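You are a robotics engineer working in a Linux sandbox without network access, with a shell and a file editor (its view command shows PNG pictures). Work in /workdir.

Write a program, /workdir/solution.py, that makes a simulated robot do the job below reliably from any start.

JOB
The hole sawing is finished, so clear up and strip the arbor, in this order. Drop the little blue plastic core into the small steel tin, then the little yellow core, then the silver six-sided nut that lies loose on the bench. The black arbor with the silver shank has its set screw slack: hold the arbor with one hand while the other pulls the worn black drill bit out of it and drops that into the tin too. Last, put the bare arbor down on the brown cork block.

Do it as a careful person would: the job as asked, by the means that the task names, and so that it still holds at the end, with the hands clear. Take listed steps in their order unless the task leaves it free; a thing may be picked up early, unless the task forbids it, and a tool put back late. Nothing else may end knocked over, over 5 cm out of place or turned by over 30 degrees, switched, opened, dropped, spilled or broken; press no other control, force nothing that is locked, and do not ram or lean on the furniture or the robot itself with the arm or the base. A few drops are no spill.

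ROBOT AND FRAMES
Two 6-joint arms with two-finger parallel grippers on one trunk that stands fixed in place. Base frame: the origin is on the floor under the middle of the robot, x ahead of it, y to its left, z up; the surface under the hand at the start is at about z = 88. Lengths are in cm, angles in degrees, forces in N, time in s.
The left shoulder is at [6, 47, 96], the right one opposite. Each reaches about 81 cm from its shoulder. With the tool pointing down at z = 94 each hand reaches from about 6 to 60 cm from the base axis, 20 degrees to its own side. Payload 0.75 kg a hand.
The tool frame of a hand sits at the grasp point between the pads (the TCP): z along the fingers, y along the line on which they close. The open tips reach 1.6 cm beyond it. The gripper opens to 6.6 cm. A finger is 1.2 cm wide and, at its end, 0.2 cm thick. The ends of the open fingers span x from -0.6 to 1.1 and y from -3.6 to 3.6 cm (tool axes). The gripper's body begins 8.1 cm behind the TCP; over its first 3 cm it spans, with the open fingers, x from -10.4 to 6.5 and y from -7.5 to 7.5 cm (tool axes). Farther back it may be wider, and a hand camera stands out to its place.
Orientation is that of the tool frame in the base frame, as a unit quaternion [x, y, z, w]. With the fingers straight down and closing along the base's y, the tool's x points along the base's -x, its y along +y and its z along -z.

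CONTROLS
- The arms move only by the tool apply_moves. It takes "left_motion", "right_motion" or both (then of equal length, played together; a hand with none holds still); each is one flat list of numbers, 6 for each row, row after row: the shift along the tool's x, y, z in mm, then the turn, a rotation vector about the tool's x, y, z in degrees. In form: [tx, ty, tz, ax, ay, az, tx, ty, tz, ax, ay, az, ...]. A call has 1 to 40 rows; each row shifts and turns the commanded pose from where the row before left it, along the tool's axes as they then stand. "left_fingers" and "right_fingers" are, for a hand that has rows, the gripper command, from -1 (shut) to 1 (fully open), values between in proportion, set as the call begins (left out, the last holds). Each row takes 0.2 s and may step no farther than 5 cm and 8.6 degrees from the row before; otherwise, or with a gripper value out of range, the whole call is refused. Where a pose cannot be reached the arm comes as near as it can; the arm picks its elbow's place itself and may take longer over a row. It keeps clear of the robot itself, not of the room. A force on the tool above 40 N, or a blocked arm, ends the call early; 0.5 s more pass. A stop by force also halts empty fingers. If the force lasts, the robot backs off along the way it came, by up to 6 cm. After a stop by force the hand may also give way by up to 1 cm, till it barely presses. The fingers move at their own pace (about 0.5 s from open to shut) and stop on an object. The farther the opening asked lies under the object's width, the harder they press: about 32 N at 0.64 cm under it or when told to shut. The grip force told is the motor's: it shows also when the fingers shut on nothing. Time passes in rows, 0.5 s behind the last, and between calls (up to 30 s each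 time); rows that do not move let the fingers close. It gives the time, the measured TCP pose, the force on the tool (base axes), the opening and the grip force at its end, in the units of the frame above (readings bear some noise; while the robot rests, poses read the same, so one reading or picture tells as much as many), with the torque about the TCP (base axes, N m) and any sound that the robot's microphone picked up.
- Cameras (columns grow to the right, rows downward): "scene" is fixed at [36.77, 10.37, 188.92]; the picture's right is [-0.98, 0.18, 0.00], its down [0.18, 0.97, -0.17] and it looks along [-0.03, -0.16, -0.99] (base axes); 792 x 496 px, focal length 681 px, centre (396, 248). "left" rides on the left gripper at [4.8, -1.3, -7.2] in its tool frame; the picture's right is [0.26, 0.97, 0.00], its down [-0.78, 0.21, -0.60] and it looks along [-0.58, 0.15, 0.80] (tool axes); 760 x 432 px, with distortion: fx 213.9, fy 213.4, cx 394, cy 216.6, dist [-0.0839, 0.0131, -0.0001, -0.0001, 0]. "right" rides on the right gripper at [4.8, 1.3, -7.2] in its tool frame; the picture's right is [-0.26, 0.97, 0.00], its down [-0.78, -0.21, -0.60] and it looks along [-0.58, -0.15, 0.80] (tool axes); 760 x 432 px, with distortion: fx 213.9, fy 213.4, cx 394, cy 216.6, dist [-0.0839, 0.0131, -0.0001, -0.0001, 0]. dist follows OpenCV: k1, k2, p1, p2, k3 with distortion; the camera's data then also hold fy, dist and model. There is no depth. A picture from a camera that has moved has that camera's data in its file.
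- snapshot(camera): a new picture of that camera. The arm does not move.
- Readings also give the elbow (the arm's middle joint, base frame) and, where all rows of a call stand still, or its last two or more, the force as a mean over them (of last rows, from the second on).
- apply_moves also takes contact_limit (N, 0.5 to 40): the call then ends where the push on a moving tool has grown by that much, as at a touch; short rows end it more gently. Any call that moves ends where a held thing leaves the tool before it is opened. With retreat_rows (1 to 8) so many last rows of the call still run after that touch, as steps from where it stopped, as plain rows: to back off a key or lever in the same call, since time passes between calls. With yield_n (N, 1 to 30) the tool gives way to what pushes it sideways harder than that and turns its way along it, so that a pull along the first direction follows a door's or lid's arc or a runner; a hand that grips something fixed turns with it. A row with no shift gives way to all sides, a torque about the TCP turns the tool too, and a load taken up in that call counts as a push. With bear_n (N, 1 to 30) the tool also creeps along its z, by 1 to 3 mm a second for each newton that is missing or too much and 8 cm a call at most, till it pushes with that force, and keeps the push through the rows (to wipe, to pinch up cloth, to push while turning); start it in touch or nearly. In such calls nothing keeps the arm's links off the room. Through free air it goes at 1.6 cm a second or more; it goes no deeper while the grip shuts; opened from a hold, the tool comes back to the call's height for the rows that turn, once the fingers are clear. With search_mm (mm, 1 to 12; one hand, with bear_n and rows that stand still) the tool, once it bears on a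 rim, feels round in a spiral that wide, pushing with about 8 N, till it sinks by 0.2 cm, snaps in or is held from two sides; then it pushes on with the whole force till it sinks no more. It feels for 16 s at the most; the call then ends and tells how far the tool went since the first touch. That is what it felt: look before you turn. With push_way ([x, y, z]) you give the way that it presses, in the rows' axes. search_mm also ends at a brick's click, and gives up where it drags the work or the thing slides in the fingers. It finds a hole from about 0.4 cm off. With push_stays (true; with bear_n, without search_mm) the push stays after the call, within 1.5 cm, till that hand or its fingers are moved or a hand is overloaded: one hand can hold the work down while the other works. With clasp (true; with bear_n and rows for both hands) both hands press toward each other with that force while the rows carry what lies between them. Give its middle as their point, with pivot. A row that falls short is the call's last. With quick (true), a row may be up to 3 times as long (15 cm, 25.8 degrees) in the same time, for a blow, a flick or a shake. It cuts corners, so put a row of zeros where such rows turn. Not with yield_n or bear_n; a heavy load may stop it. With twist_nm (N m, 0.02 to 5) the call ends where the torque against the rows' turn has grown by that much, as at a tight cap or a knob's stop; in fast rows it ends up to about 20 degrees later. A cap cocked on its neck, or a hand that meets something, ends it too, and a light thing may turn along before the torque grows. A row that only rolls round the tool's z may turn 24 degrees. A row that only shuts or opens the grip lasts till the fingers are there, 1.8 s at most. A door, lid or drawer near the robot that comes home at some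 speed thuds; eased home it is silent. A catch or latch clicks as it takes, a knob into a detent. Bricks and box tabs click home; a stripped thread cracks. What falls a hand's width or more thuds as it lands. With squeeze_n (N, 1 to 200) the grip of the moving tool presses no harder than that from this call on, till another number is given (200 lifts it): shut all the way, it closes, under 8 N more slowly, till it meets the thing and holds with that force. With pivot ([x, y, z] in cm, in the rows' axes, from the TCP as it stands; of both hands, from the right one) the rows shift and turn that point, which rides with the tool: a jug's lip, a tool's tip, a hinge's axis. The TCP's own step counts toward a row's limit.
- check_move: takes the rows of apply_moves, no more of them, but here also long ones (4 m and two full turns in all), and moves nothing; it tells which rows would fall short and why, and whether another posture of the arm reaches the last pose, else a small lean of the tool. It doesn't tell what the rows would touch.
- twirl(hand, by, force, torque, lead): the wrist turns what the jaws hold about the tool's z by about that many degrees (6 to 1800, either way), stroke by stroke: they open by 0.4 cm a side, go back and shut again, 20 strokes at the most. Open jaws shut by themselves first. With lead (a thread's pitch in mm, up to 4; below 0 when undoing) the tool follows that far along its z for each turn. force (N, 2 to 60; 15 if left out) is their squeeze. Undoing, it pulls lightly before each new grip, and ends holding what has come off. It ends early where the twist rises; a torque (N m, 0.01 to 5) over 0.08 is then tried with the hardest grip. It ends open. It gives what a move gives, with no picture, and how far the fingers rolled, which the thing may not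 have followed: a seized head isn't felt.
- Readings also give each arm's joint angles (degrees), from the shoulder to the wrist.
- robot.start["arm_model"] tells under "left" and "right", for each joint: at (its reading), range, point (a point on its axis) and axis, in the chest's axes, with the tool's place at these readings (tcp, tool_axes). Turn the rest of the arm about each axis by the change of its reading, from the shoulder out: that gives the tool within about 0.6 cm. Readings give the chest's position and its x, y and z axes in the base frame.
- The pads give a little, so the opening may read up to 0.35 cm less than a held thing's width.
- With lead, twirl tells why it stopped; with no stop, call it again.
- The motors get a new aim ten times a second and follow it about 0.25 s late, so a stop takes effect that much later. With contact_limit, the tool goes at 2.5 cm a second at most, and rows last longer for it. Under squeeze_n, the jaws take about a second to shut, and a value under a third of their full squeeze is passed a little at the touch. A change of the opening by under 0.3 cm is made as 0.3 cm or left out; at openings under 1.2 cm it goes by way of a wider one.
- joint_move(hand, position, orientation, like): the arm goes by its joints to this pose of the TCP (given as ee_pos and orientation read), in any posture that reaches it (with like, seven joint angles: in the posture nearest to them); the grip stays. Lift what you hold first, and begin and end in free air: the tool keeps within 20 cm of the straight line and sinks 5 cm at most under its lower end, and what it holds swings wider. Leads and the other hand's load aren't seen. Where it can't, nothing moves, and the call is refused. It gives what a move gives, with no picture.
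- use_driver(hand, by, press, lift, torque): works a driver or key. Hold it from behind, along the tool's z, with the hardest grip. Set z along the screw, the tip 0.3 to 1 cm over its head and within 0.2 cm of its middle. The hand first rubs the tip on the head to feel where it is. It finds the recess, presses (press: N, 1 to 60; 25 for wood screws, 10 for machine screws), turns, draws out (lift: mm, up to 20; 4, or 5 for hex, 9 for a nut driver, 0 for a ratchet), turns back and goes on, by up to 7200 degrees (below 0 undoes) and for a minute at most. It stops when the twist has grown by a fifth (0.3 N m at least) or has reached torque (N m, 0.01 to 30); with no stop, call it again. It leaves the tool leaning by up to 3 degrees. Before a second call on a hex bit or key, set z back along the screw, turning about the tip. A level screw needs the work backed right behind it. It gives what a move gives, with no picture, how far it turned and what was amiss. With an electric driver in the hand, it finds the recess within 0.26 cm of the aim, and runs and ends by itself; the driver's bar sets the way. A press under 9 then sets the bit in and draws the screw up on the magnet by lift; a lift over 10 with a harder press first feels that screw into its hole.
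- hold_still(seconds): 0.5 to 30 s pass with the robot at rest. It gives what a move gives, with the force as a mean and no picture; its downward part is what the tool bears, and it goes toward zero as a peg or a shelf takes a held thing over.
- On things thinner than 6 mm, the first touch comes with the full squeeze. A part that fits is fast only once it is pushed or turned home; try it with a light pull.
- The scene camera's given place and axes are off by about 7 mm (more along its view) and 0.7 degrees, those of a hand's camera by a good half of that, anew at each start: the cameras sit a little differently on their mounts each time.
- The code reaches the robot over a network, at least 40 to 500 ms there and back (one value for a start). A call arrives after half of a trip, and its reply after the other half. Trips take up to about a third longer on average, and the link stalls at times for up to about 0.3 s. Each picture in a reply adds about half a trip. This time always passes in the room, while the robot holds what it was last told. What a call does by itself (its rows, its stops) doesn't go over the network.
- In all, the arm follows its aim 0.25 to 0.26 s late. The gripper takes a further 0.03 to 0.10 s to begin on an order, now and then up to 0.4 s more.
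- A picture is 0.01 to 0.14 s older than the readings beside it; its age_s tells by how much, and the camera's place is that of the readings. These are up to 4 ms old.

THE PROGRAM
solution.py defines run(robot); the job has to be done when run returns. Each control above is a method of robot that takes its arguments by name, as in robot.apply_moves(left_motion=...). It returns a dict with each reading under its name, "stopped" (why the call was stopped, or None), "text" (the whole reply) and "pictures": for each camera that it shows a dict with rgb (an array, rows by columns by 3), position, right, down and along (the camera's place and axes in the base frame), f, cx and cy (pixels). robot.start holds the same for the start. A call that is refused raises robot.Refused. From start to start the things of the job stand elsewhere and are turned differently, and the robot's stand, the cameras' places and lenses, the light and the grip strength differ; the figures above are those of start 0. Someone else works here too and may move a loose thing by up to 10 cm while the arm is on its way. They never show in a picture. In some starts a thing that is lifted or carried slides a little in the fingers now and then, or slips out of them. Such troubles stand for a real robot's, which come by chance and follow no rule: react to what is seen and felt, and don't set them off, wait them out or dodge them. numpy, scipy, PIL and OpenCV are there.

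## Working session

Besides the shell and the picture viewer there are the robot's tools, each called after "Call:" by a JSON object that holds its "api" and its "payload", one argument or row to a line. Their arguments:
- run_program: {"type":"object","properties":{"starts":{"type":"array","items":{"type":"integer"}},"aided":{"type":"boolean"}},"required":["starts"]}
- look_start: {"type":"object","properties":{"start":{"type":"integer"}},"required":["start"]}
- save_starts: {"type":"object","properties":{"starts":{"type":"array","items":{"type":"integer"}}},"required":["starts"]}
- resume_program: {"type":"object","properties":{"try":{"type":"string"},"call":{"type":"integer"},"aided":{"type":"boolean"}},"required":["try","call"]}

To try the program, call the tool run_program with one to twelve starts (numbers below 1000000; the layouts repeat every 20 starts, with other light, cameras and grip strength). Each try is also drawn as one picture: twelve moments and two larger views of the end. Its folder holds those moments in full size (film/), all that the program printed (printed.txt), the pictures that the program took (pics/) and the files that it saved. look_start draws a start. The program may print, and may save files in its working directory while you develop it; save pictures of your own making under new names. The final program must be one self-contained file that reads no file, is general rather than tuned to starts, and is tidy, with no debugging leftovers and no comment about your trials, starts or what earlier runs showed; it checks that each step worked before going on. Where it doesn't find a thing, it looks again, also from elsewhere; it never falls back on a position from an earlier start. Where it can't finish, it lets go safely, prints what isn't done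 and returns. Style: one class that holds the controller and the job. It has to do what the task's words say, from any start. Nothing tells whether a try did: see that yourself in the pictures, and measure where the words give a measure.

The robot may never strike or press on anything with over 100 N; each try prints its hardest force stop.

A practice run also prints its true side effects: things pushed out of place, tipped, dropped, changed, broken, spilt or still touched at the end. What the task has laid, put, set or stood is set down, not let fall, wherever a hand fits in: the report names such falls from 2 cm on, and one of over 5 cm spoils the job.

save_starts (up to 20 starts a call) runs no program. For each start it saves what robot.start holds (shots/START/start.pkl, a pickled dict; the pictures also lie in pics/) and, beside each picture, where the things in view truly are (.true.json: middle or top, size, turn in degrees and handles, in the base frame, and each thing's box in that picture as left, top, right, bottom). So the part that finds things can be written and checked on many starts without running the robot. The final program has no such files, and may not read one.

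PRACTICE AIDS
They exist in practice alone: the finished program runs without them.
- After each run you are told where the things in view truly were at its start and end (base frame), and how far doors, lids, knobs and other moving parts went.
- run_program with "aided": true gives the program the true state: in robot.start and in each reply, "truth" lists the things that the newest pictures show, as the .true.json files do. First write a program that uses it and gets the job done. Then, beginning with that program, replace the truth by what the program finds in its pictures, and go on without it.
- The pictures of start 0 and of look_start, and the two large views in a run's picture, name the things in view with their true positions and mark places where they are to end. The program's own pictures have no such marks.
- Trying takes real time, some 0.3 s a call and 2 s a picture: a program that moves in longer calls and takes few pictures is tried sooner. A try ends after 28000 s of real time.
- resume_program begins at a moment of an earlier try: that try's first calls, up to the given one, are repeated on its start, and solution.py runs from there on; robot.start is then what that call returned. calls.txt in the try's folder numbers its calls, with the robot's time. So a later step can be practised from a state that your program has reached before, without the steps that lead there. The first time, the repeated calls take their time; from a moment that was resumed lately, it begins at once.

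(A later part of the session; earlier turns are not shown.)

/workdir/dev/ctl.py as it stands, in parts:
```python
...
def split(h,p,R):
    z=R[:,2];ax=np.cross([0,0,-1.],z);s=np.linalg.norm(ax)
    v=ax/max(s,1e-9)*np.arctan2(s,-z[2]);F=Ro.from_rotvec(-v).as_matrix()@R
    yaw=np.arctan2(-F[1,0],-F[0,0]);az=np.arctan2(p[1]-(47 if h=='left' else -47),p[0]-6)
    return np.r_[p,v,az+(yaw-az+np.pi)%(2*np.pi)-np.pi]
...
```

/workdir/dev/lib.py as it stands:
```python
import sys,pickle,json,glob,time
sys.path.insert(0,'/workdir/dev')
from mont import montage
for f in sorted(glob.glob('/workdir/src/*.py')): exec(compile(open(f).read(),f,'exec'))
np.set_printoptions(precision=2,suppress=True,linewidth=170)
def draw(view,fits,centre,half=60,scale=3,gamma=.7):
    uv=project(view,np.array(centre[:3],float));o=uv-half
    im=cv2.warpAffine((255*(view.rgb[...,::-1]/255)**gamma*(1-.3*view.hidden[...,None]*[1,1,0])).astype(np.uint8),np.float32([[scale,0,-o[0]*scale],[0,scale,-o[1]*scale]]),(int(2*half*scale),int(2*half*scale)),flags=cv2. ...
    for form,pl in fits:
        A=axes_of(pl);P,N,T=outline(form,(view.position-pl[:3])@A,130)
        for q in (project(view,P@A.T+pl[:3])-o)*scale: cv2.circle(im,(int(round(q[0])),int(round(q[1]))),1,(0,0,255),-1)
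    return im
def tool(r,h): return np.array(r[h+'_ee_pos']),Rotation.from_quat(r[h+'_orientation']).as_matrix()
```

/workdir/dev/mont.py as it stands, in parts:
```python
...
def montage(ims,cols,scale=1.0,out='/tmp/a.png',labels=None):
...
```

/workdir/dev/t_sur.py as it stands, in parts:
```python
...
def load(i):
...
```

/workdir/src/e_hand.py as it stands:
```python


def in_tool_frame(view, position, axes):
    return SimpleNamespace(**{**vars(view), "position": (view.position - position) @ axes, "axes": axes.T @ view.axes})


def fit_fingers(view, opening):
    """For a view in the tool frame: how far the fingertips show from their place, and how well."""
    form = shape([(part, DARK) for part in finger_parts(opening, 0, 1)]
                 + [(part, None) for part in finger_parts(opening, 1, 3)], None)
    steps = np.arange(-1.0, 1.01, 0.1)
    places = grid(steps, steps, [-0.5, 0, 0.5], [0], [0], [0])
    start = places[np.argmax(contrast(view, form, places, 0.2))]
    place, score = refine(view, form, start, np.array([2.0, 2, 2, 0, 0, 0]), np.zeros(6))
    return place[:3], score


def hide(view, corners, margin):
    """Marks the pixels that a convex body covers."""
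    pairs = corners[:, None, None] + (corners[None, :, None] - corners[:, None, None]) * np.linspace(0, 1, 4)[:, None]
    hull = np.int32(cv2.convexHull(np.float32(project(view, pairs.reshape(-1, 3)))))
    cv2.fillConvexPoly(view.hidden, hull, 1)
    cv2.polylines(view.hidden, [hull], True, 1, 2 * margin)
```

View /tmp/a.png

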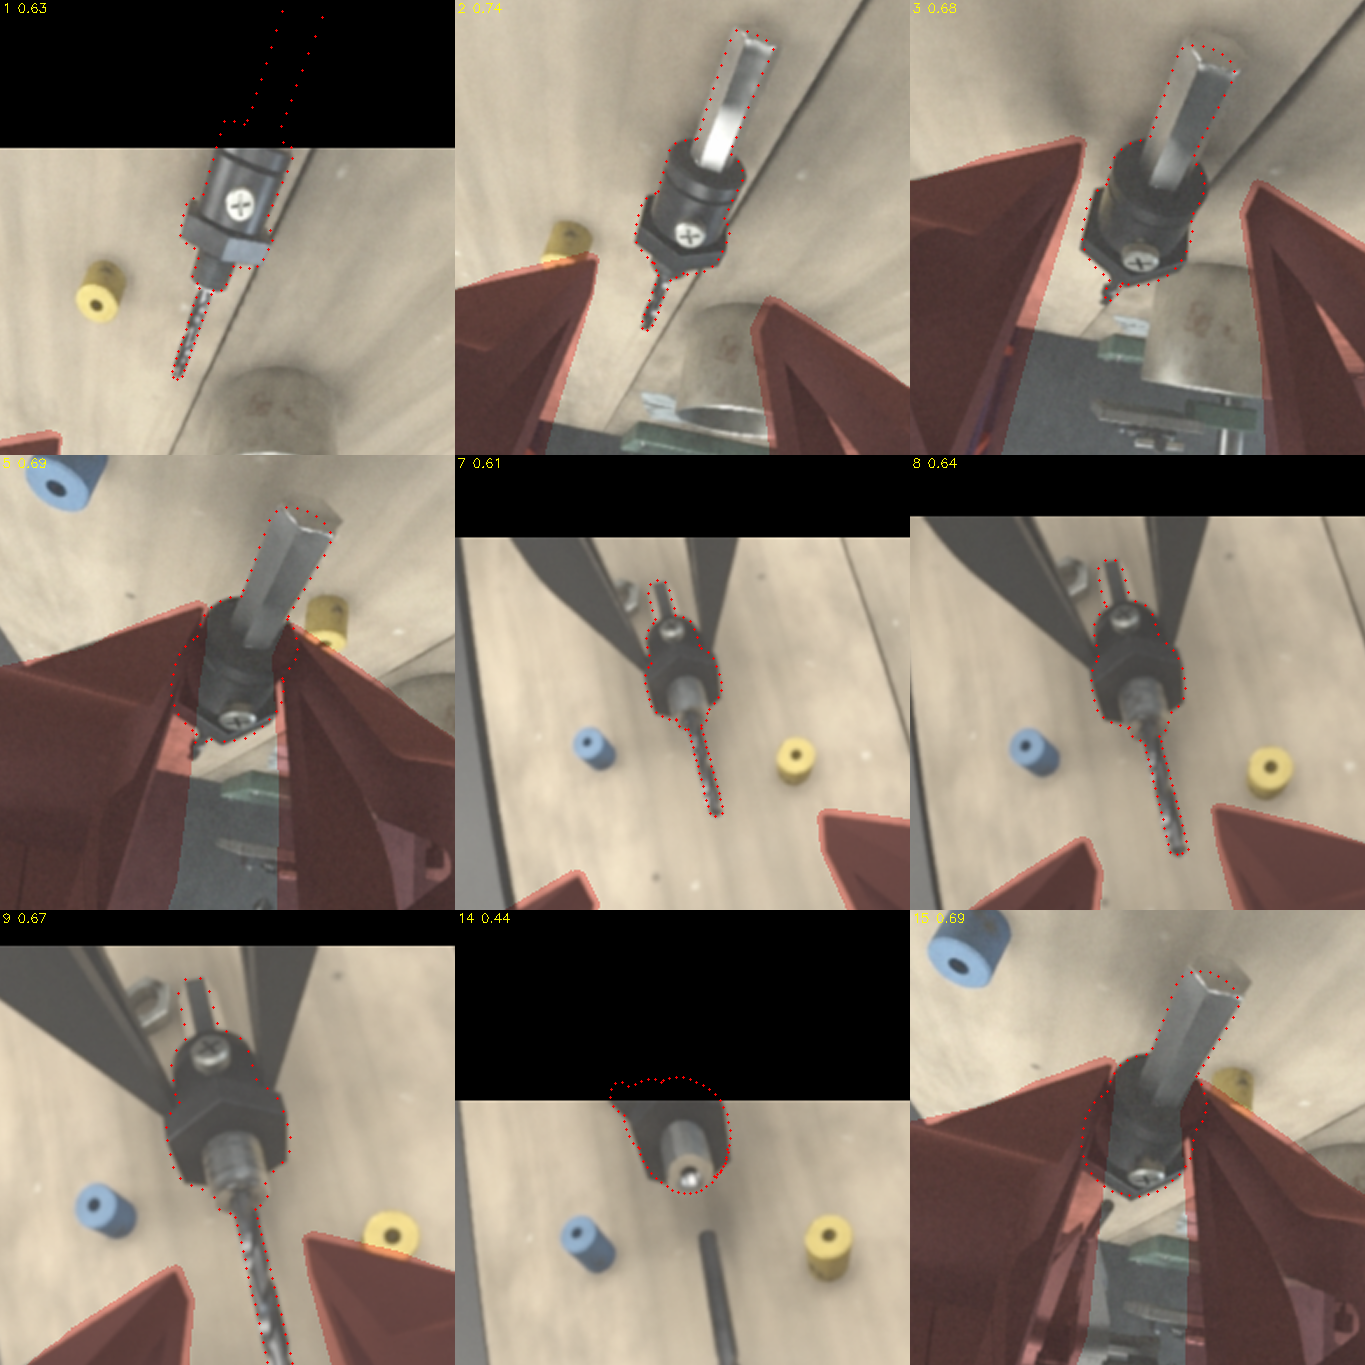

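```bash
cd /workdir; rm src/d_survey.py src/e_hand.py; cat > src/a_head.py <<'E'
"""Clears two cores, a nut and a worn drill bit into a tin and lays the arbor on a cork block.

The scene camera tells roughly where things lie. Before each grip and release a hand camera
measures the thing against the fingers, by fitting its outline to the picture. A thing that the
proper hand can't take is first passed to it by way of a free spot on the bench.

Lengths are in cm, angles in degrees. The place of a thing is [x, y, z, yaw, pitch, roll]; a pose
of a tool is its position and its axes. A mishap that is worth another try raises InterruptedError.
"""
from types import SimpleNamespace

import cv2
import numpy as np
from scipy.spatial.transform import Rotation

BENCH = 88.0
UP = np.array([0.0, 0.0, 1.0])


# ---------------------------------------------------------------- geometry

def length(v):
    return np.linalg.norm(v, axis=-1)


def unit(v):
    return v / (length(v)[..., None] + 1e-12)


def wrap(angle, period=360.0):
    return (angle + period / 2) % period - period / 2


def ramp(value, low, high):
    """0 up to low, 1 from high on."""
    return np.clip((value - low) / (high - low), 0, 1)


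def excess(value, limit, scale):
    """A cost that starts at the limit and is 1 one scale beyond it."""
    return np.maximum((value - limit) / scale, 0) ** 2


def grid(*values):
    """Every combination of the values, one to a row."""
    return np.stack(np.meshgrid(*values, indexing="ij"), -1).reshape(-1, len(values)).astype(float)


def turn(axis, angle):
    """Rotation matrices about x, y or z (axis 0, 1 or 2)."""
    angle = np.radians(angle)
    i, j = (axis + 1) % 3, (axis + 2) % 3
    matrix = np.zeros(np.shape(angle) + (3, 3))
    matrix[..., axis, axis] = 1
    matrix[..., i, i] = matrix[..., j, j] = np.cos(angle)
    matrix[..., j, i] = np.sin(angle)
    matrix[..., i, j] = -np.sin(angle)
    return matrix


def carried(points, position, axes):
    """Points of a body, for one or many poses of it."""
    return points @ np.swapaxes(axes, -1, -2) + position[..., None, :]


def axes_of(place):
    return turn(2, place[..., 3]) @ turn(1, place[..., 4]) @ turn(0, place[..., 5])


def place_of(position, axes):
    yaw = np.arctan2(axes[1, 0], axes[0, 0])
    pitch = np.arctan2(-axes[2, 0], np.hypot(axes[0, 0], axes[1, 0]))
    return np.r_[position, np.degrees([yaw, pitch, np.arctan2(axes[2, 1], axes[2, 2])])]


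def at_place(points, place):
    return carried(points, place[..., :3], axes_of(place))


def ring(radius, z=0.0, sides=24):
    angles = np.arange(sides) * 2 * np.pi / sides
    return np.c_[radius * np.cos(angles), radius * np.sin(angles), np.full(sides, z)]


def post(radius, low, high, sides=24):
    """Corners of an upright prism."""
    return np.r_[ring(radius, low, sides), ring(radius, high, sides)]


def rod(radius, low, high):
    """Corners of a cylinder along x."""
    return post(radius, low, high)[:, [2, 0, 1]]
E
cat > src/b_shapes.py <<'E'


# ---------------------------------------------------------------- the things

# How the inside of an outline differs from the bench, as weights of red, green and blue.
DARK, SHINY = np.array([[-1.0, -1, -1], [-3, 0, 4]])
BLUE, YELLOW, BROWN = np.array([[-3.0, 0, 3], [2, 2, -4], [5, 2, -5]])
STEEL = np.zeros(3)  # mirrors the room, so any difference counts


def shape(parts, solid=True, **facts):
    """parts: convex (corners, tint); a part without a tint only hides others.
    rests: the ways it can lie, as (height of its origin, pitch, yaws that look different).
    blob: from above it shows as (inner radius, outer radius, height, tint).
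    opening: of the fingers that go for it. widths: the range that they read when they hold it.
    depth: the tool's z at which they hold it."""
    corners = np.concatenate([part for part, _ in parts])
    return SimpleNamespace(parts=parts, corners=corners, solid=solid, **facts)


def core(tint):
    return shape([(post(0.95, -1, 1), tint)], rests=[(1.0, 0, [0]), (0.95, 90, range(0, 180, 20))],
                 blob=(0.55, 1.6, 1.7, tint), opening=4.2, widths=(1.45, 2.8), depth=0.8)


# The origin of a core or the bit is its middle, that of the nut, tin or cork the middle of its
# top. The arbor's is the middle of its black body, and its x runs toward the bit.
BIT_HALF, BIT_SEAT = 4.4, 3.8  # half the bit's length; where its middle sits in the arbor
TIN_RADIUS, TIN_HEIGHT, CORK_HEIGHT = 3.8, 6.0, 3.0
ARBOR = [(rod(0.57, -4.6, -1.2), STEEL), (rod(1.2, -1.2, 1.2), DARK),
         (rod(1.64, 1.2, 2.1), DARK), (rod(0.7, 2.1, 3.5), DARK)]
BIT_END = (rod(0.28, 3.5, BIT_SEAT + BIT_HALF), DARK)
SHAPES = {
    "blue core": core(BLUE),
    "yellow core": core(YELLOW),
    "nut": shape([(ring(1.386, 0, 6), STEEL), (ring(0.72), STEEL), (post(1.386, -0.7, 0, 6), STEEL)],
                 solid=False, rests=[(0.7, 0, range(0, 60, 10))], blob=(1.0, 1.9, 0.7, STEEL),
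                 opening=4.6, widths=(2.0, 2.95), depth=1.25),
    "tin": shape([(ring(TIN_RADIUS - 0.12), STEEL)], rests=[(TIN_HEIGHT, 0, [0])],
                 blob=(1.6, 6.0, 1.5, SHINY)),
    "cork block": shape([(grid([-5.5, 5.5], [-3.1, 3.1], [-CORK_HEIGHT, 0]), BROWN)],
                        rests=[(CORK_HEIGHT, 0, range(0, 180, 6))], blob=(1.8, 7.5, 3.0, BROWN)),
    "arbor": shape(ARBOR, rests=[(1.52, -11, range(0, 360, 10))], blob=(0.9, 3.0, 2.0, DARK),
                   opening=5.2, widths=(2.0, 2.8), depth=0.55),
    "arbor with bit": shape(ARBOR + [BIT_END]),
    "bit": shape([(rod(0.3, -BIT_HALF, BIT_HALF), DARK)], rests=[(0.3, 0, range(0, 180, 5))],
                 blob=(0.0, 0.9, 0.3, DARK), opening=3.2, widths=(0.2, 0.9), depth=1.25),
}
TIN_WALL = post(TIN_RADIUS, -TIN_HEIGHT, 0)
E
cat > src/b_zarm.py <<'E'


# ---------------------------------------------------------------- the arms

SHOULDERS = {"left": np.array([6.0, 47, 96]), "right": np.array([6.0, -47, 96])}
UPPER_ARM, FOREARM, HAND = 30.594, 30.0, 19.97
WRIST_AXES = np.array([[0.0, 0, -1], [0, 1, 0], [1, 0, 0]])
FINGERS_DOWN = np.diag([-1.0, 1, -1])
FULL_OPENING = 6.6
PAD_X = 0.3  # of the middle of the pads, in the tool frame
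# Cross-sections of a finger in the tool frame: z, least x, greatest x, thickness.
FINGER = np.array([[1.57, -0.17, 0.81, 0.15], [-1.5, -0.69, 1.47, 1.36], [-2.6, -0.9, 1.6, 1.8],
                   [-4.5, -1.6, 1.9, 3.4], [-6.0, -2.0, 2.0, 3.4]])
# The rail, the hand camera and the bracket opposite it, in the tool frame.
HAND_BODY = np.r_[grid([-2.5, 2.5], np.linspace(-7.5, 7.5, 9), [-8.1]),
                  grid([4.8], [-2.5, 0, 2.5], [-7.0]), grid([6.5], [-2.5, 0, 2.5], [-8.1, -11]),
                  grid([-10.6, -8.3, -6], [-2.2, 0, 2.2], [-8.5, -12.4])]


def facing(yaw, lean):
    """Axes of a tool that leans toward the yaw, with its camera behind and its pads level."""
    return turn(2, yaw) @ turn(1, -np.asarray(lean)) @ FINGERS_DOWN


def finger_parts(opening, first, last):
    """Corners of both fingers between two of their cross-sections."""
    return [np.array([[x, side * (opening / 2 + y), z] for z, x0, x1, thick in FINGER[first:last + 1]
                      for x in (x0, x1) for y in (0, thick)]) for side in (-1, 1)]


def finger_points(opening):
    """Points along the edges of both fingers."""
    corners = np.reshape(finger_parts(opening, 0, 4), (2, 5, 4, 3))
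    return np.concatenate([corners[:, :-1] * (1 - share) + corners[:, 1:] * share
                           for share in (0, 0.33, 0.67)]).reshape(-1, 3)


def joints_for(side, position, axes):
    """Azimuth, upper arm from the vertical, elbow bend, and the wrist's roll, pitch and spin."""
    wrist = position - HAND * axes[..., 2] - SHOULDERS[side]
    span = length(wrist)
    bend = np.arccos(np.clip((span ** 2 - UPPER_ARM ** 2 - FOREARM ** 2) / (2 * UPPER_ARM * FOREARM), -1, 1))
    upper = (np.arccos(wrist[..., 2] / span)
             - np.arctan2(FOREARM * np.sin(bend), UPPER_ARM + FOREARM * np.cos(bend)))
    azimuth, upper, bend = np.degrees([np.arctan2(wrist[..., 1], wrist[..., 0]), upper, bend])
    m = turn(1, 90 - upper - bend) @ turn(2, -azimuth) @ axes @ WRIST_AXES
    roll, pitch, spin = np.degrees([np.arctan2(m[..., 1, 0], -m[..., 2, 0]),
                                    np.arccos(np.clip(m[..., 0, 0], -1, 1)),
                                    np.arctan2(m[..., 0, 1], m[..., 0, 2])])
    return np.stack([azimuth, upper, bend, roll, pitch, spin], -1)


def pose_for(side, joints):
    azimuth, upper, bend, roll, pitch, spin = joints
    upper_arm = turn(2, azimuth) @ turn(1, upper - 90)
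    forearm = upper_arm @ turn(1, bend)
    axes = forearm @ turn(0, roll) @ turn(1, pitch) @ turn(0, spin) @ WRIST_AXES.T
    return SHOULDERS[side] + UPPER_ARM * upper_arm[:, 0] + FOREARM * forearm[:, 0] + HAND * axes[:, 2], axes


def strain(side, position, axes):
    """How hard poses are for the arm: 0 at ease, 1 near a limit."""
    span = length(position - HAND * axes[..., 2] - SHOULDERS[side])
    roll, pitch, spin = np.moveaxis(abs(joints_for(side, position, axes)[..., 3:]), -1, 0)
    return (excess(span, 53, 4.5) + excess(span, 57.5, 0.7) + excess(-span, -30, 6)
            + excess(roll, 100, 40) + excess(spin, 155, 10)
            + excess(pitch, 112, 8) + excess(-pitch, -28, 10))


def glide(side, start, end, step):
    """Poses that lead from one to another without winding the wrist up."""
    def numbers(position, axes):
        swing = unit(np.cross(-UP, axes[:, 2])) * np.arccos(np.clip(-axes[2, 2], -1, 1))
        level = Rotation.from_rotvec(-swing).as_matrix() @ axes
        outward = position - SHOULDERS[side]
        azimuth = np.degrees(np.arctan2(outward[1], outward[0]))
        yaw = np.degrees(np.arctan2(-level[1, 0], -level[0, 0]))
        spin = joints_for(side, position, axes)[5]
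        return np.r_[position, np.degrees(swing), azimuth - spin + wrap(yaw - azimuth + spin)]

    first, last = numbers(*start), numbers(*end)
    count = int(max(length((last - first)[:3]) / step, length((last - first)[3:]) / 5)) + 1
    path = np.linspace(first, last, count + 1)[1:]
    swings = Rotation.from_rotvec(path[:, 3:6], degrees=True).as_matrix()
    return path[:, :3], swings @ turn(2, path[:, 6]) @ FINGERS_DOWN


def rows_between(start, end):
    """The rows of apply_moves that take the commanded pose from one to the other."""
    shift, axes = end[0] - start[0], start[1]
    twist = Rotation.from_matrix(axes.T @ end[1]).as_rotvec(degrees=True)
    count = int(max(length(shift) / 4.5, length(twist) / 8)) + 1
    rows = []
    for _ in range(count):
        rows.append(np.r_[10 * shift @ axes, twist] / count)
        axes = axes @ Rotation.from_rotvec(twist / count, degrees=True).as_matrix()
    return rows


def grips(name, places, to_pull=False):
    """The tool poses that grip a thing, a row of choices for each of its places.
    to_pull: only those that hold the arbor from behind and leave room at its bit."""
    leans = [-20, -10, 0, 10, 20, 25, 30, 35, 40, 45]
    if to_pull:
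        choices = grid([0], [30, 35, 40])
    elif name in ("arbor", "bit"):
        choices = grid([0, 180], leans[:-1])
    else:
        lying = abs(places[..., 4]).max() > 45
        choices = grid(range(0, 360, 60 if name == "nut" else 90 if lying else 15), leans)
    offsets = np.zeros((len(choices), 3))
    offsets[:, 0] = {"arbor": -0.4, "bit": -2.5 * np.cos(np.radians(choices[:, 0]))}.get(name, 0)
    offsets[:, 2] = -0.35 if name == "nut" else 0
    axes = facing(places[..., None, 3] + choices[:, 0], choices[:, 1])
    return at_place(offsets, places) - axes @ [PAD_X, 0, SHAPES[name].depth], axes


def bit_grip(places):
    """The tool pose that grips the end of the bit, for places of the arbor."""
    axes = facing(places[..., 3], -42)
    return places[..., :3] + 6.3 * axes_of(places)[..., 0] - PAD_X * axes[..., 0], axes
E
cat > src/c_vision.py <<'E'


# ---------------------------------------------------------------- seeing

CELL = 0.25
MAP_X, MAP_Y = np.arange(14, 78, CELL), np.arange(-50, 50, CELL)
MAP = grid(MAP_X, MAP_Y, [0]).reshape(len(MAP_X), len(MAP_Y), 3)
SURE = 0.42  # the least score at which a thing counts as seen


def view_of(picture):
    """A picture with its camera; 'hidden' marks the pixels that tell nothing."""
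    rgb = cv2.GaussianBlur(np.asarray(picture["rgb"], np.float32), (0, 0), 0.6)
    axes = np.stack([picture["right"], picture["down"], picture["along"]], 1)
    return SimpleNamespace(
        rgb=rgb, hidden=np.zeros(rgb.shape[:2], np.float32), wood=np.ones(3),
        position=np.array(picture["position"], float), axes=Rotation.from_matrix(axes).as_matrix(),
        focal=np.array([picture["f"], picture.get("fy", picture["f"])], np.float32),
        centre=np.array([picture["cx"], picture["cy"]], np.float32),
        lens=[float(k) for k in picture.get("dist", (0, 0))[:2]])


def project(view, points):
    local = ((points - view.position) @ view.axes).astype(np.float32)
    flat = local[..., :2] / np.maximum(local[..., 2:], 0.01)
    r2 = np.minimum(flat[..., :1] ** 2 + flat[..., 1:] ** 2, 9)
    return view.centre + view.focal * flat * (1 + view.lens[0] * r2 + view.lens[1] * r2 * r2)


def hide(view, corners, margin=3):
    """Marks the pixels that a convex body covers, and some more around them."""
    points = np.concatenate([corners, (corners[:, None] + corners).reshape(-1, 3) / 2])
    hull = np.int32(cv2.convexHull(np.float32(project(view, points).clip(-5000, 5000))))
    cv2.fillConvexPoly(view.hidden, hull, 1)
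    cv2.polylines(view.hidden, [hull], True, 1, 2 * margin)


def sample(view, points):
    """The colours seen at a table of points, relative to the bench's, and which are in sight."""
    pixels = project(view, points)
    hidden = cv2.remap(view.hidden, pixels, None, cv2.INTER_NEAREST, borderValue=1)
    return cv2.remap(view.rgb, pixels, None, cv2.INTER_LINEAR) / view.wood.astype(np.float32), hidden == 0


def take_wood_colour(view, middle, half):
    """Sets the bench's colour from a square of it."""
    steps = np.linspace(-half, half, 40)
    view.wood = np.ones(3)
    colours, seen = sample(view, grid(middle[0] + steps, middle[1] + steps, [BENCH])[None])
    colours = colours[seen] if seen.any() else view.rgb.reshape(-1, 3)
    light = colours.sum(1)
    view.wood = np.median(colours[light >= 0.7 * np.percentile(light, 80)], 0) + 1


def outline(form, eye, count):
    """Points on a shape's outline as seen from the eye, with outward normals and tints."""
    ahead = unit(-eye)
    across = unit(np.cross(ahead, np.eye(3)[np.argmin(abs(ahead))]))
    plane = np.stack([across, np.cross(ahead, across)], 1)

    def flat(points):
        return (points - eye) @ plane / np.maximum((points - eye) @ ahead, 0.01)[:, None]

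    hulls = [corners[cv2.convexHull(np.float32(flat(corners) * 1000), returnPoints=False)[:, 0]]
             for corners, _ in form.parts]
    sides = [np.roll(flat(hull), -1, 0) - flat(hull) for hull in hulls]
    ends = [np.r_[0, np.cumsum(length(side))] for side in sides]
    spacing = sum(end[-1] for end, part in zip(ends, form.parts) if part[1] is not None) / count
    found = []
    for i, (hull, (_, tint)) in enumerate(zip(hulls, form.parts)):
        if tint is None:
            continue
        at = np.interp(np.arange(spacing / 2, ends[i][-1], spacing), ends[i], range(len(ends[i])))
        first = at.astype(int) % len(hull)
        edges = np.roll(hull, -1, 0)[first] - hull[first]
        points = hull[first] + edges * (at % 1)[:, None]
        normals = unit(np.cross(edges, points - eye))
        normals *= np.sign(((points - hull.mean(0)) * normals).sum(1, keepdims=True))
        keep = np.ones(len(points), bool)
        for j, other in enumerate(hulls):
            if form.solid and j != i:
                offset = flat(points + 0.1 * normals)[:, None] - flat(other)
                left = sides[j][:, 0] * offset[..., 1] - sides[j][:, 1] * offset[..., 0]
                keep &= (left.min(1) < 0) & (left.max(1) > 0)
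        found.append(np.c_[points, normals, np.tile(tint, (len(points), 1))][keep])
    found = np.concatenate(found)
    return found[:, :3], found[:, 3:6], found[:, 6:]


def strength(step, tints):
    """How clearly steps in colour go the way of the tints, up to 1."""
    steel = np.hypot(1.3 * step.sum(-1), 6 * (step[..., 2] - step[..., 0]))
    return np.tanh(np.where(tints.any(-1), (step * tints).sum(-1), steel))


def contrast(view, form, places, gap, count=130):
    """For places that lie close together: how well the picture shows that outline, up to 1."""
    middle = np.median(places[:, :3], 0)
    points, normals, tints = outline(form, (view.position - middle) @ axes_of(places[0]), count)
    gap = max(gap, 1.3 * length(view.position - middle) / view.focal[0])
    colours, seen = sample(view, at_place(np.r_[points - gap * normals, points + gap * normals], places))
    count = len(points)
    seen = seen[:, :count] & seen[:, count:]
    total = (strength(colours[:, :count] - colours[:, count:], tints) * seen).sum(1)
    return total / np.maximum(0.8 * seen.sum(1) + 0.2 * count, 0.55 * count)


def refine(view, form, place, slack, expected=None):
    """The best place near the given one, and its contrast.
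    slack: how far each of the six numbers may plausibly lie from the expected ones."""
    rng = np.random.default_rng(0)
    slack = np.maximum(slack, 1e-4)
    expected = place if expected is None else expected
    ray = unit(place[:3] - view.position)
    depth = np.r_[ray, 0, 0, 0] * min(slack[2], 0.6) / max(abs(ray[2]), 0.3)
    first = np.diag(np.minimum(slack, [0.25, 0.25, 0.1, 4, 4, 4]) ** 2) + np.outer(depth, depth)
    spread = first
    for gap in (0.3, 0.25, 0.2, 0.15, 0.1, 0.1, 0, 0, 0, 0, 0):
        places = rng.multivariate_normal(place, spread + 0.002 * first, 160, method="cholesky")
        places[0] = place
        scores = contrast(view, form, places, gap)
        best = np.argsort(0.012 * (((places - expected) / slack) ** 2).sum(1) - scores)[:24]
        offsets = places[best] - place
        place, spread = places[best].mean(0), offsets.T @ offsets / len(best)
    return place, contrast(view, form, place[None], 0.12)[0]


def likeness(view, name, place):
    """How well what lies within an outline suits the thing, from 0 to 1."""
    def colours(points):
        found, seen = sample(view, at_place(np.asarray(points, float), place)[None])
        return (found[seen] if seen.any() else found[0]) + 0.02

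    def light(points):
        return np.median(colours(points).mean(1))

    def blueness(points):
        return np.median(np.log(colours(points)) @ [-1, 0, 1])

    if name.endswith("core"):
        inside = post(0.6, -0.6, 0.6, 12)
        tinted = ramp(blueness(inside), 0.25, 0.42) if name == "blue core" else ramp(-blueness(inside), 0, 0.12)
        bore = 1 - light(ring(0.1, 1)) / light(ring(0.65, 1))
        return tinted * (0.85 if abs(place[4]) > 45 else 0.6 + 0.4 * ramp(bore, 0.05, 0.2))
    if name == "nut":
        corners = ring(1.28, 0, 12)
        face, hole = light(ring(1.0)), light(ring(0.35))
        six_sided = (colours(corners[::2]).mean() - colours(corners[1::2]).mean()) / (abs(face - light(ring(1.8))) + 0.1)
        return ramp(six_sided, 0.03, 0.25) * ramp(face - hole, 0.05, 0.25) * ramp(face - light(ring(0.58)), 0, 0.4 * abs(face - hole) + 0.01)
    if name == "tin":
        wall = np.percentile(colours(ring(3.2)).mean(1), 25)
        floor = np.percentile(colours(np.r_[ring(0.8), ring(1.6), ring(2.4)]).mean(1), 85)
        return ramp(floor - wall, 0.05, 0.3)
    if name == "arbor":
        return ramp(light(rod(0.2, -3.8, -2.2)) - light(rod(0.7, -0.6, 1.4)), 0, 0.15)
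    if name == "bit":
        beyond = [contrast(view, shape([(rod(0.3, x - 1, x + 1), DARK)]), place[None], 0.2)[0] for x in (-6, 6)]
        return ramp(-max(beyond), -0.5, -0.25)
    return 1.0


def search(view, name, spot, radius, rests, doubt):
    """The best place of a thing within the radius of a spot, and its score.
    doubt: how far its height may be off, as the camera's place isn't known exactly."""
    form = SHAPES[name]
    step = 0.5 if name == "cork block" else 0.28
    steps = np.arange(-(radius // step), radius // step + 1) * step
    fits = []
    for height, pitch, yaws in rests:
        places = [grid(spot[0] + steps, spot[1] + steps, [BENCH + height], [yaw], [pitch], [0]) for yaw in yaws]
        scores = np.concatenate([contrast(view, form, part, step, 60) for part in places])
        places = np.concatenate(places)
        slack = np.array([1.5, 1.5, doubt, 25 if len(yaws) > 1 else 0, 5 * doubt, 4 * doubt])
        for _ in range(min(2 + int(radius / 2), len(steps))):
            start = places[np.argmax(scores)]
            scores[(length(places[:, :2] - start[:2]) < 0.9) & (abs(wrap(places[:, 3] - start[3])) < 90)] = -1
            place, score = refine(view, form, start, slack)
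            fits.append((place, score * likeness(view, name, place)))
    return max(fits, key=lambda fit: fit[1])


def fit_fingers(view, opening):
    """For a view in the tool frame: how far the fingertips show from their place, and how well."""
    form = shape([(part, DARK) for part in finger_parts(opening, 0, 1)]
                 + [(part, None) for part in finger_parts(opening, 1, 3)])
    steps = np.arange(-1.0, 1.01, 0.1)
    places = grid(steps, steps, [-0.5, 0, 0.5], [0], [0], [0])
    start = places[np.argmax(contrast(view, form, places, 0.2))]
    place, score = refine(view, form, start, np.array([2.0, 2, 2, 0, 0, 0]), np.zeros(6))
    return place[:3], score


def blur(image, size):
    return cv2.GaussianBlur(np.float32(image), (0, 0), size / CELL)


def disc(radius):
    return cv2.getStructuringElement(cv2.MORPH_ELLIPSE, (2 * int(radius / CELL) + 1,) * 2)


def widen(area, radius):
    return cv2.dilate(np.uint8(area), disc(radius)) > 0


def depth_in(area):
    """How far each cell of the map lies within an area."""
    return CELL * cv2.distanceTransform(np.uint8(area), cv2.DIST_L2, 5)


def map_value(table, points):
    cells = np.rint((points[..., :2] - MAP[0, 0, :2]) / CELL).astype(int).clip(0, np.array(table.shape) - 1)
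    return table[cells[..., 0], cells[..., 1]]


def read_bench(view):
    """Areas of the map: what is in sight, the bench's extent, and where something lies."""
    colours, seen = sample(view, MAP + BENCH * UP)
    light = colours.mean(-1)
    tinge = abs(blur(colours[..., 0] - colours[..., 2], 0.25)) / (light + 0.2)
    wood = seen & (tinge < 0.13) & (light > 0.5) & (light < 1.35)
    _, labels, stats, _ = cv2.connectedComponentsWithStats(cv2.morphologyEx(np.uint8(wood), cv2.MORPH_OPEN, disc(1.5)))
    large = np.flatnonzero(stats[:, cv2.CC_STAT_AREA] * CELL ** 2 > 150)
    points = cv2.findNonZero(np.uint8(np.isin(labels, large[large > 0])))
    extent = np.zeros(wood.shape, np.uint8)
    if points is not None:
        cv2.fillConvexPoly(extent, cv2.convexHull(points), 1)
    around = (blur(light * wood, 3) + 0.01) / (blur(wood, 3) + 0.01)
    clutter = (tinge > 0.13) | (abs(blur(light, 0.3) / around - 1) > 0.28)
    return seen, extent > 0, cv2.morphologyEx(np.uint8(clutter & seen), cv2.MORPH_CLOSE, disc(0.75)) > 0


def likely_spots(view, name, area, count):
    """The spots in an area of the map where a blob of the thing's size and colour shows best."""
    inner, outer, height, tint = SHAPES[name].blob
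    rings = np.r_[ring(inner, BENCH + height, 12), ring(outer, BENCH + height, 12)]
    spots, found = MAP[area], [np.zeros(0)]
    for first in range(0, len(spots), 10000):
        colours, seen = sample(view, spots[first:first + 10000, None] + rings)
        steps = strength(0.5 * (colours[:, :12] - colours[:, 12:]), tint)
        plain = 1 - strength(0.3 * (colours[:, 12:] - 1), STEEL)
        found.append(np.sort(np.maximum(steps, 0) * plain * seen[:, :12], 1)[:, 2:9].mean(1))
    scores = np.zeros(area.shape, np.float32)
    scores[area] = np.concatenate(found)
    scores = blur(scores, 1.5 if name == "bit" else 0.12 * outer)
    peaks = (scores == cv2.dilate(scores, disc(max(outer, 1.5)))) & (scores > 0.004)
    return MAP[peaks][np.argsort(-scores[peaks])[:count]]


def find_all(view, name, area, doubt):
    """The places in an area of the map where the thing seems to lie, the likeliest first."""
    radius = {"tin": 2.3, "cork block": 3.1, "arbor": 1.5, "bit": 1.5}.get(name, 0.6)
    spots = likely_spots(view, name, area, {"nut": 12, "arbor": 5, "bit": 8}.get(name, 4))
    fits = [search(view, name, spot, radius, SHAPES[name].rests, doubt) for spot in spots]
    return [(place, score) for place, score in sorted(fits, key=lambda fit: -fit[1]) if score > 0.1]
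E
cd dev; cat > t_sur2.py <<'E'
from t_sur import *
from multiprocessing import Pool
cv2.setNumThreads(1)
names=sys.argv[1].split(',')
def one(i):
    v,T=load(i);T['arbor']=T['arbor with bit'];T['bit']=T['arbor'];seen,ext,cl=read_bench(v);area=widen(ext,1)&widen(cl,1.5);out=[]
    for n in names:
        t0=time.time();t=T[n]
        for k,(pl,sc) in enumerate(find_all(v,n,area,.05)):
            c=pl[:3]-UP*{'tin':3,'cork block':1.5}.get(n,0)
            ok=np.linalg.norm(project(v,c)-t['uv'])/6<(2.5 if n in('tin','cork block','arbor') else .8)
            if n=='arbor': ok&=abs(wrap(pl[3]+90))<8
            if 'core' in n: ok&=abs(pl[4])<45
            out.append((i,n,k,ok,pl,sc,time.time()-t0))
    return out
if __name__=='__main__':
    O=sum(Pool(2).map(one,range(60)),[]);pickle.dump(O,open('/tmp/O.pkl','wb'))
    for n in names:
        a=[o for o in O if o[1]==n]
        if not a: continue
        print(n,'missing',sorted(set(range(60))-{o[0] for o in a if o[3]}),'notfirst',sorted(set(range(60))-{o[0] for o in a if o[3] and o[2]==0}),'time %.1f'%max(o[6] for o in a))
        print('  true',sorted((round(float(o[5]),2),o[0],o[2]) for o in a if o[3])[:8]);print('  false',sorted((round(float(o[5]),2),o[0]) for o in a if not o[3])[::-1][:10])
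E
export OMP_NUM_THREADS=1 OPENBLAS_NUM_THREADS=1; time python3 t_sur2.py "blue core,yellow core,nut,tin,cork block,arbor,bit"
```

```text
blue core missing [44] notfirst [44] time 0.9
  true [(0.62, 30, 0), (0.65, 52, 0), (0.65, 57, 0), (0.66, 13, 0), (0.67, 46, 0), (0.68, 55, 0), (0.7, 28, 0), (0.7, 40, 0)]
  false [(0.1, 11)]
yellow core missing [] notfirst [] time 0.9
  true [(0.46, 15, 0), (0.61, 44, 0), (0.62, 55, 0), (0.65, 11, 0), (0.66, 22, 0), (0.66, 52, 0), (0.69, 23, 0), (0.7, 25, 0)]
  false [(0.45, 9), (0.44, 40), (0.44, 1), (0.43, 48), (0.43, 45), (0.43, 6), (0.42, 58), (0.42, 42), (0.42, 14), (0.42, 13)]
nut missing [25, 39, 42] notfirst [25, 39, 42] time 1.5
  true [(0.55, 7, 0), (0.81, 40, 0), (0.82, 30, 0), (0.85, 11, 0), (0.9, 18, 0), (0.91, 45, 0), (0.91, 49, 0), (0.92, 47, 0)]
  false [(0.57, 45), (0.51, 9), (0.48, 45), (0.45, 55), (0.45, 49), (0.38, 42), (0.37, 24), (0.36, 11), (0.36, 11), (0.35, 3)]
tin missing [] notfirst [1, 7, 15, 22, 31, 32, 35, 37, 44, 47, 49, 50] time 0.7
  true [(0.59, 7, 2), (0.61, 37, 1), (0.64, 51, 0), (0.66, 15, 1), (0.67, 11, 0), (0.67, 32, 2), (0.68, 18, 0), (0.68, 34, 0)]
  false [(0.87, 1), (0.86, 35), (0.85, 31), (0.84, 49), (0.84, 32), (0.83, 47), (0.82, 58), (0.82, 44), (0.82, 22), (0.81, 15)]
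cork block missing [] notfirst [] time 1.1
  true [(0.43, 39, 0), (0.45, 34, 0), (0.45, 55, 0), (0.48, 15, 0), (0.48, 44, 0), (0.48, 59, 0), (0.5, 22, 0), (0.53, 19, 0)]
  false [(0.53, 18), (0.51, 46), (0.5, 49), (0.49, 50), (0.48, 41), (0.48, 36), (0.47, 29), (0.47, 7), (0.47, 1), (0.46, 40)]
arbor missing [] notfirst [] time 1.0
  true [(0.65, 25, 0), (0.69, 49, 0), (0.7, 32, 0), (0.71, 29, 0), (0.71, 31, 0), (0.71, 34, 0), (0.72, 35, 0), (0.72, 46, 0)]
  false [(0.59, 45), (0.58, 43), (0.58, 42), (0.57, 37), (0.57, 7), (0.57, 1), (0.56, 34), (0.55, 48), (0.55, 14), (0.54, 58)]
bit missing [0, 1, 2, 3, 4, 5, 6, 7, 8, 9, 10, 11, 12, 13, 14, 15, 17, 18, 19, 20, 21, 22, 23, 24, 25, 26, 27, 29, 30, 31, 32, 33, 34, 35, 37, 38, 39, 40, 41, 42, 43, 44, 45, 46, 47, 48, 49, 50, 51, 52, 53, 54, 55, 57, 58, 59] notfirst [0, 1, 2, 3, 4, 5, 6, 7, 8, 9, 10, 11, 12, 13, 14, 15, 16, 17, 18, 19, 20, 21, 22, 23, 24, 25, 26, 27, 29, 30, 31, 32, 33, 34, 35, 36, 37, 38, 39, 40, 41, 42, 43, 44, 45, 46, 47, 48, 49, 50, 51, 52, 53, 54, 55, 56, 57, 58, 59] time 1.4
  true [(0.39, 16, 1), (0.41, 56, 1), (0.43, 36, 4), (0.44, 28, 0)]
  false [(0.75, 25), (0.68, 16), (0.65, 35), (0.63, 15), (0.62, 8), (0.61, 42), (0.61, 14), (0.6, 24), (0.6, 2), (0.59, 48)]
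real	3m30.810s
user	6m23.492s
sys	0m3.598s
```

```bash
cd /workdir/dev; cat > t_show.py <<'E'
from t_sur import *
O=pickle.load(open('/tmp/O.pkl','rb'));ims=[];L=[]
for n,half in(('yellow core',22),('nut',18),('tin',42),('cork block',55),('arbor',45),('bit',45)):
    a=sorted([o for o in O if o[1]==n and not o[3]],key=lambda o:-o[5])[:20:2]
    if n=='nut': a=a[:7]+[(i,n,0,1,np.r_[load(i)[1]['nut']['centre'],0,0,0],0) for i in(25,39,42)]
    for o in a:
        v,T=load(o[0]);ims.append(draw(v,[(SHAPES[n],o[4])],o[4],half,70/half,1));L.append(f'{o[0]} {o[5]:.2f}')
montage(ims,10,labels=L)
E
python3 t_show.py
```

```text
(no output)
```

View /tmp/a.png

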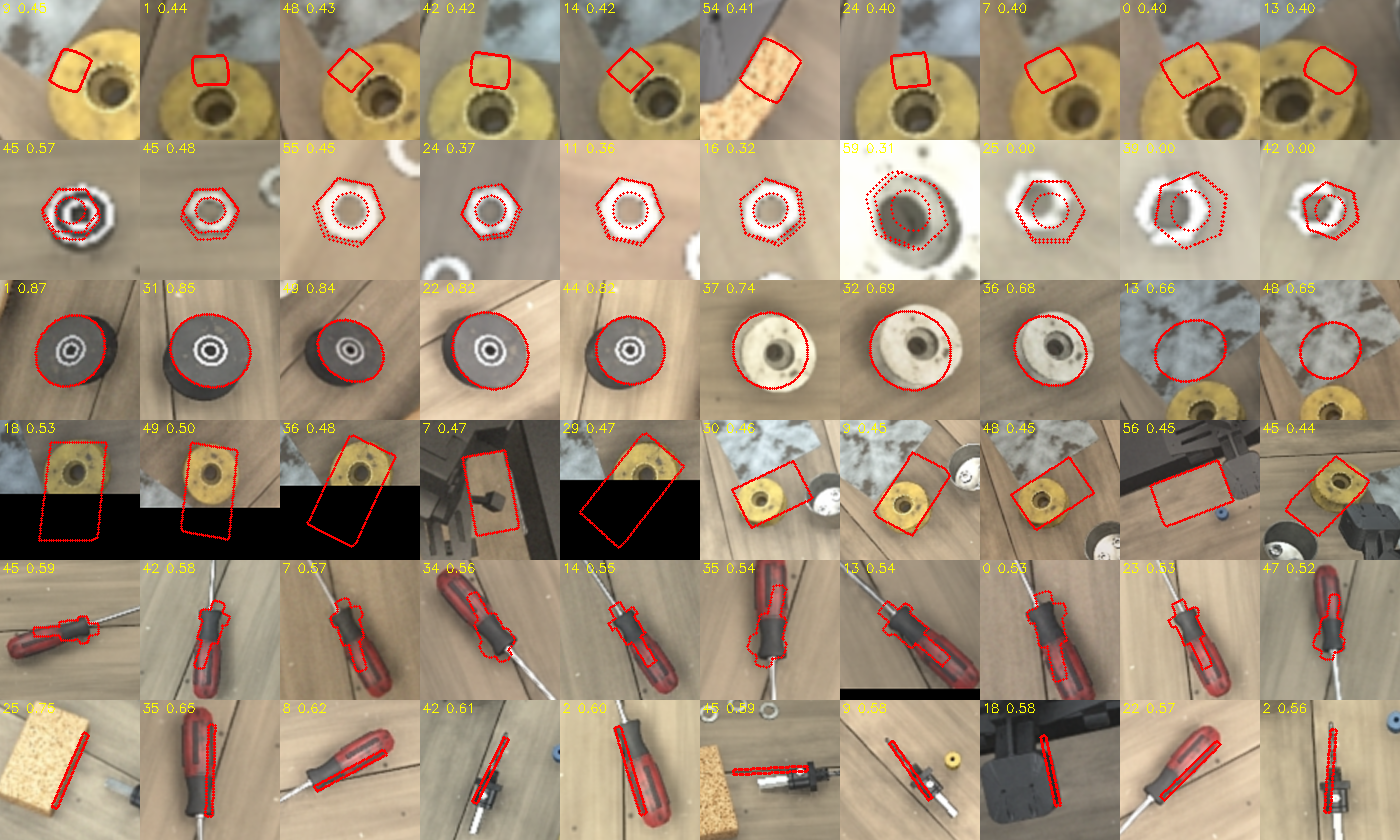

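```bash
cd /workdir; python3 - <<'E'
s=open('src/c_vision.py').read()
a=s.index('def likeness');b=s.index('def search')
s=s[:a]+'''def likeness(view, name, place):
    """How well what lies within and around an outline suits the thing, from 0 to 1."""
    def colours(points):
        found, seen = sample(view, at_place(points, place)[None])
        return (found[seen] if seen.any() else found[0]) + 0.02

    def light(points, percent=50):
        return np.percentile(colours(points).mean(1), percent)

    def blueness(points, percent=50):
        return np.percentile(np.log(colours(points)) @ [-1, 0, 1], percent)

    if name.endswith("core"):
        tinge = blueness(post(0.6, -0.6, 0.6, 12))
        suits = ramp(tinge, 0.25, 0.42) if name == "blue core" else ramp(-tinge, 0, 0.12)
        bore = 1 - light(ring(0.1, 1)) / light(ring(0.65, 1))
        suits *= 0.85 if abs(place[4]) > 45 else 0.6 + 0.4 * ramp(bore, 0.05, 0.2)
    elif name == "nut":
        face, hole, rim = light(ring(1.0)), light(ring(0.35)), ring(1.28, 0, 12)
        corners = colours(rim[::2]).mean() - colours(rim[1::2]).mean()
        suits = (ramp(corners / (abs(face - light(ring(1.8))) + 0.1), 0.03, 0.25)
                 * ramp(face - hole, 0.03, 0.15) * ramp((face - light(ring(0.58))) / (abs(face - hole) + 0.01), 0.3, 0.7))
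    elif name == "tin":
        inside = np.r_[ring(0.8, 0, 8), ring(1.6, 0, 16), ring(2.4)]
        suits = ramp(light(inside, 75) / light(ring(3.3), 25), 1.0, 1.2) * ramp(light(inside, 75), 0.65, 0.9)
    elif name == "cork block":
        patch = grid(np.arange(-1, 1.1, 0.4), np.arange(-1, 1.1, 0.4), [0])
        speckles = [np.median(abs(np.diff(colours(patch + middle)[:, 2], prepend=0)))
                    for middle in grid([-4, 0, 4], [-1.5, 1.5], [0])]
        suits = ramp(np.sort(speckles)[2], 0.015, 0.035)
    elif name == "arbor":
        shank = rod(0.2, -3.8, -2.2)
        suits = ramp(light(shank) - light(rod(0.7, -0.6, 1.4)), 0, 0.15) * ramp(blueness(shank), -0.25, -0.05)
    elif name == "bit":
        beyond = [contrast(view, shape([(rod(0.3, x - 1, x + 1), DARK)]), place[None], 0.2)[0] for x in (-6, 6)]
        suits = ramp(-max(beyond), -0.45, -0.2)
    else:
        return ramp(contrast(view, shape([BIT_END]), place[None], 0.15)[0], 0.15, 0.35)
    points, normals, _ = outline(SHAPES[name], (view.position - place[:3]) @ axes_of(place), 60)
    bare = is_wood(colours(points + 0.8 * normals)).mean()
    return suits * (ramp(bare, 0.55, 0.85) if name == "bit" else ramp(bare, 0.25, 0.55))


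'''+s[b:]
s=s.replace('''def outline(''','''def is_wood(colours):
    light = colours.mean(-1)
    return (abs(colours[..., 0] - colours[..., 2]) < 0.13 * (light + 0.2)) & (light > 0.5) & (light < 1.4)


def outline(''')
s=s.replace('''    light = colours.mean(-1)
    tinge = abs(blur(colours[..., 0] - colours[..., 2], 0.25)) / (light + 0.2)
    wood = seen & (tinge < 0.13) & (light > 0.5) & (light < 1.35)
''','''    colours = blur(colours, 0.3)
    light, wood = colours.mean(-1), seen & is_wood(colours)
''')
s=s.replace("clutter = (tinge > 0.13) | (abs(blur(light, 0.3) / around - 1) > 0.28)","clutter = ~wood | (light < 0.72 * around) | (light > 1.14 * around)")
open('src/c_vision.py','w').write(s)
E
cd dev; sed -i 's/area=widen(ext,1)&widen(cl,1.5)/area=widen(ext,1)\&(widen(cl,1.5)|(names==["nut"]))/' t_sur2.py
export OMP_NUM_THREADS=1 OPENBLAS_NUM_THREADS=1; time python3 t_sur2.py "yellow core,nut,tin,cork block,arbor,bit" | cut -c1-170
cat > t_map.py <<'E'
from t_sur import *
ims=[]
for i in (0,3,5,11,15,22,25,39,42,44,45,7):
    v,T=load(i);seen,ext,cl=read_bench(v)
    c,_=sample(v,MAP+BENCH*UP);im=np.clip(c*v.wood*.8,0,255).astype(np.uint8)[...,::-1].copy();im[~ext]//=3;im[ext&cl,2]=255;ims.append(im[::-1,::-1])
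montage(ims,3)
E
python3 t_map.py
```

```text
yellow core missing [] notfirst [] time 0.9
  true [(0.46, 15, 0), (0.61, 44, 0), (0.62, 55, 0), (0.65, 11, 0), (0.66, 22, 0), (0.66, 52, 0), (0.69, 23, 0), (0.7, 25, 0)]
  false [(0.41, 54), (0.36, 35), (0.35, 59), (0.31, 42), (0.3, 51), (0.3, 45), (0.3, 26), (0.29, 59), (0.29, 39), (0.29, 33)]
nut missing [59] notfirst [59] time 1.5
  true [(0.48, 7, 0), (0.78, 30, 0), (0.81, 40, 0), (0.85, 11, 0), (0.9, 18, 0), (0.91, 45, 0), (0.91, 49, 0), (0.92, 47, 0)]
  false [(0.88, 45), (0.71, 45), (0.53, 17), (0.48, 45), (0.45, 40), (0.42, 40), (0.42, 40), (0.39, 40), (0.36, 55), (0.32, 40)]
tin missing [] notfirst [1, 15, 22, 31, 32, 35, 37, 44, 47, 49, 50] time 0.8
  true [(0.59, 7, 0), (0.61, 37, 1), (0.64, 51, 0), (0.66, 15, 1), (0.67, 11, 0), (0.67, 32, 2), (0.68, 18, 0), (0.68, 34, 0)]
  false [(0.87, 1), (0.86, 35), (0.85, 31), (0.84, 49), (0.84, 32), (0.83, 47), (0.82, 58), (0.82, 44), (0.82, 22), (0.81, 15)]
cork block missing [39] notfirst [39] time 1.0
  true [(0.45, 34, 0), (0.45, 55, 0), (0.48, 15, 0), (0.48, 44, 0), (0.48, 59, 0), (0.5, 22, 0), (0.53, 19, 0), (0.53, 25, 0)]
  false [(0.48, 49), (0.48, 36), (0.46, 1), (0.45, 56), (0.43, 31), (0.42, 21), (0.41, 56), (0.41, 50), (0.4, 58), (0.4, 45)]
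arbor missing [] notfirst [] time 0.9
  true [(0.65, 25, 0), (0.69, 49, 0), (0.7, 32, 0), (0.71, 29, 0), (0.71, 31, 0), (0.71, 34, 0), (0.72, 35, 0), (0.72, 46, 0)]
  false [(0.57, 1), (0.53, 49), (0.51, 45), (0.51, 44), (0.51, 13), (0.51, 9), (0.51, 8), (0.5, 47), (0.5, 42), (0.49, 58)]
bit missing [0, 1, 2, 3, 4, 5, 7, 8, 9, 10, 11, 12, 13, 14, 15, 17, 18, 19, 20, 21, 22, 23, 24, 25, 26, 27, 28, 29, 30, 31, 32, 33, 34, 35, 37, 38, 39, 40, 41, 42, 43, 44
  true [(0.28, 16, 1), (0.28, 36, 1), (0.28, 56, 1), (0.34, 6, 0)]
  false [(0.64, 16), (0.55, 56), (0.52, 35), (0.52, 9), (0.52, 8), (0.51, 14), (0.51, 12), (0.5, 30), (0.49, 58), (0.49, 38)]
real	3m5.797s
user	5m44.692s
sys	0m2.774s
```

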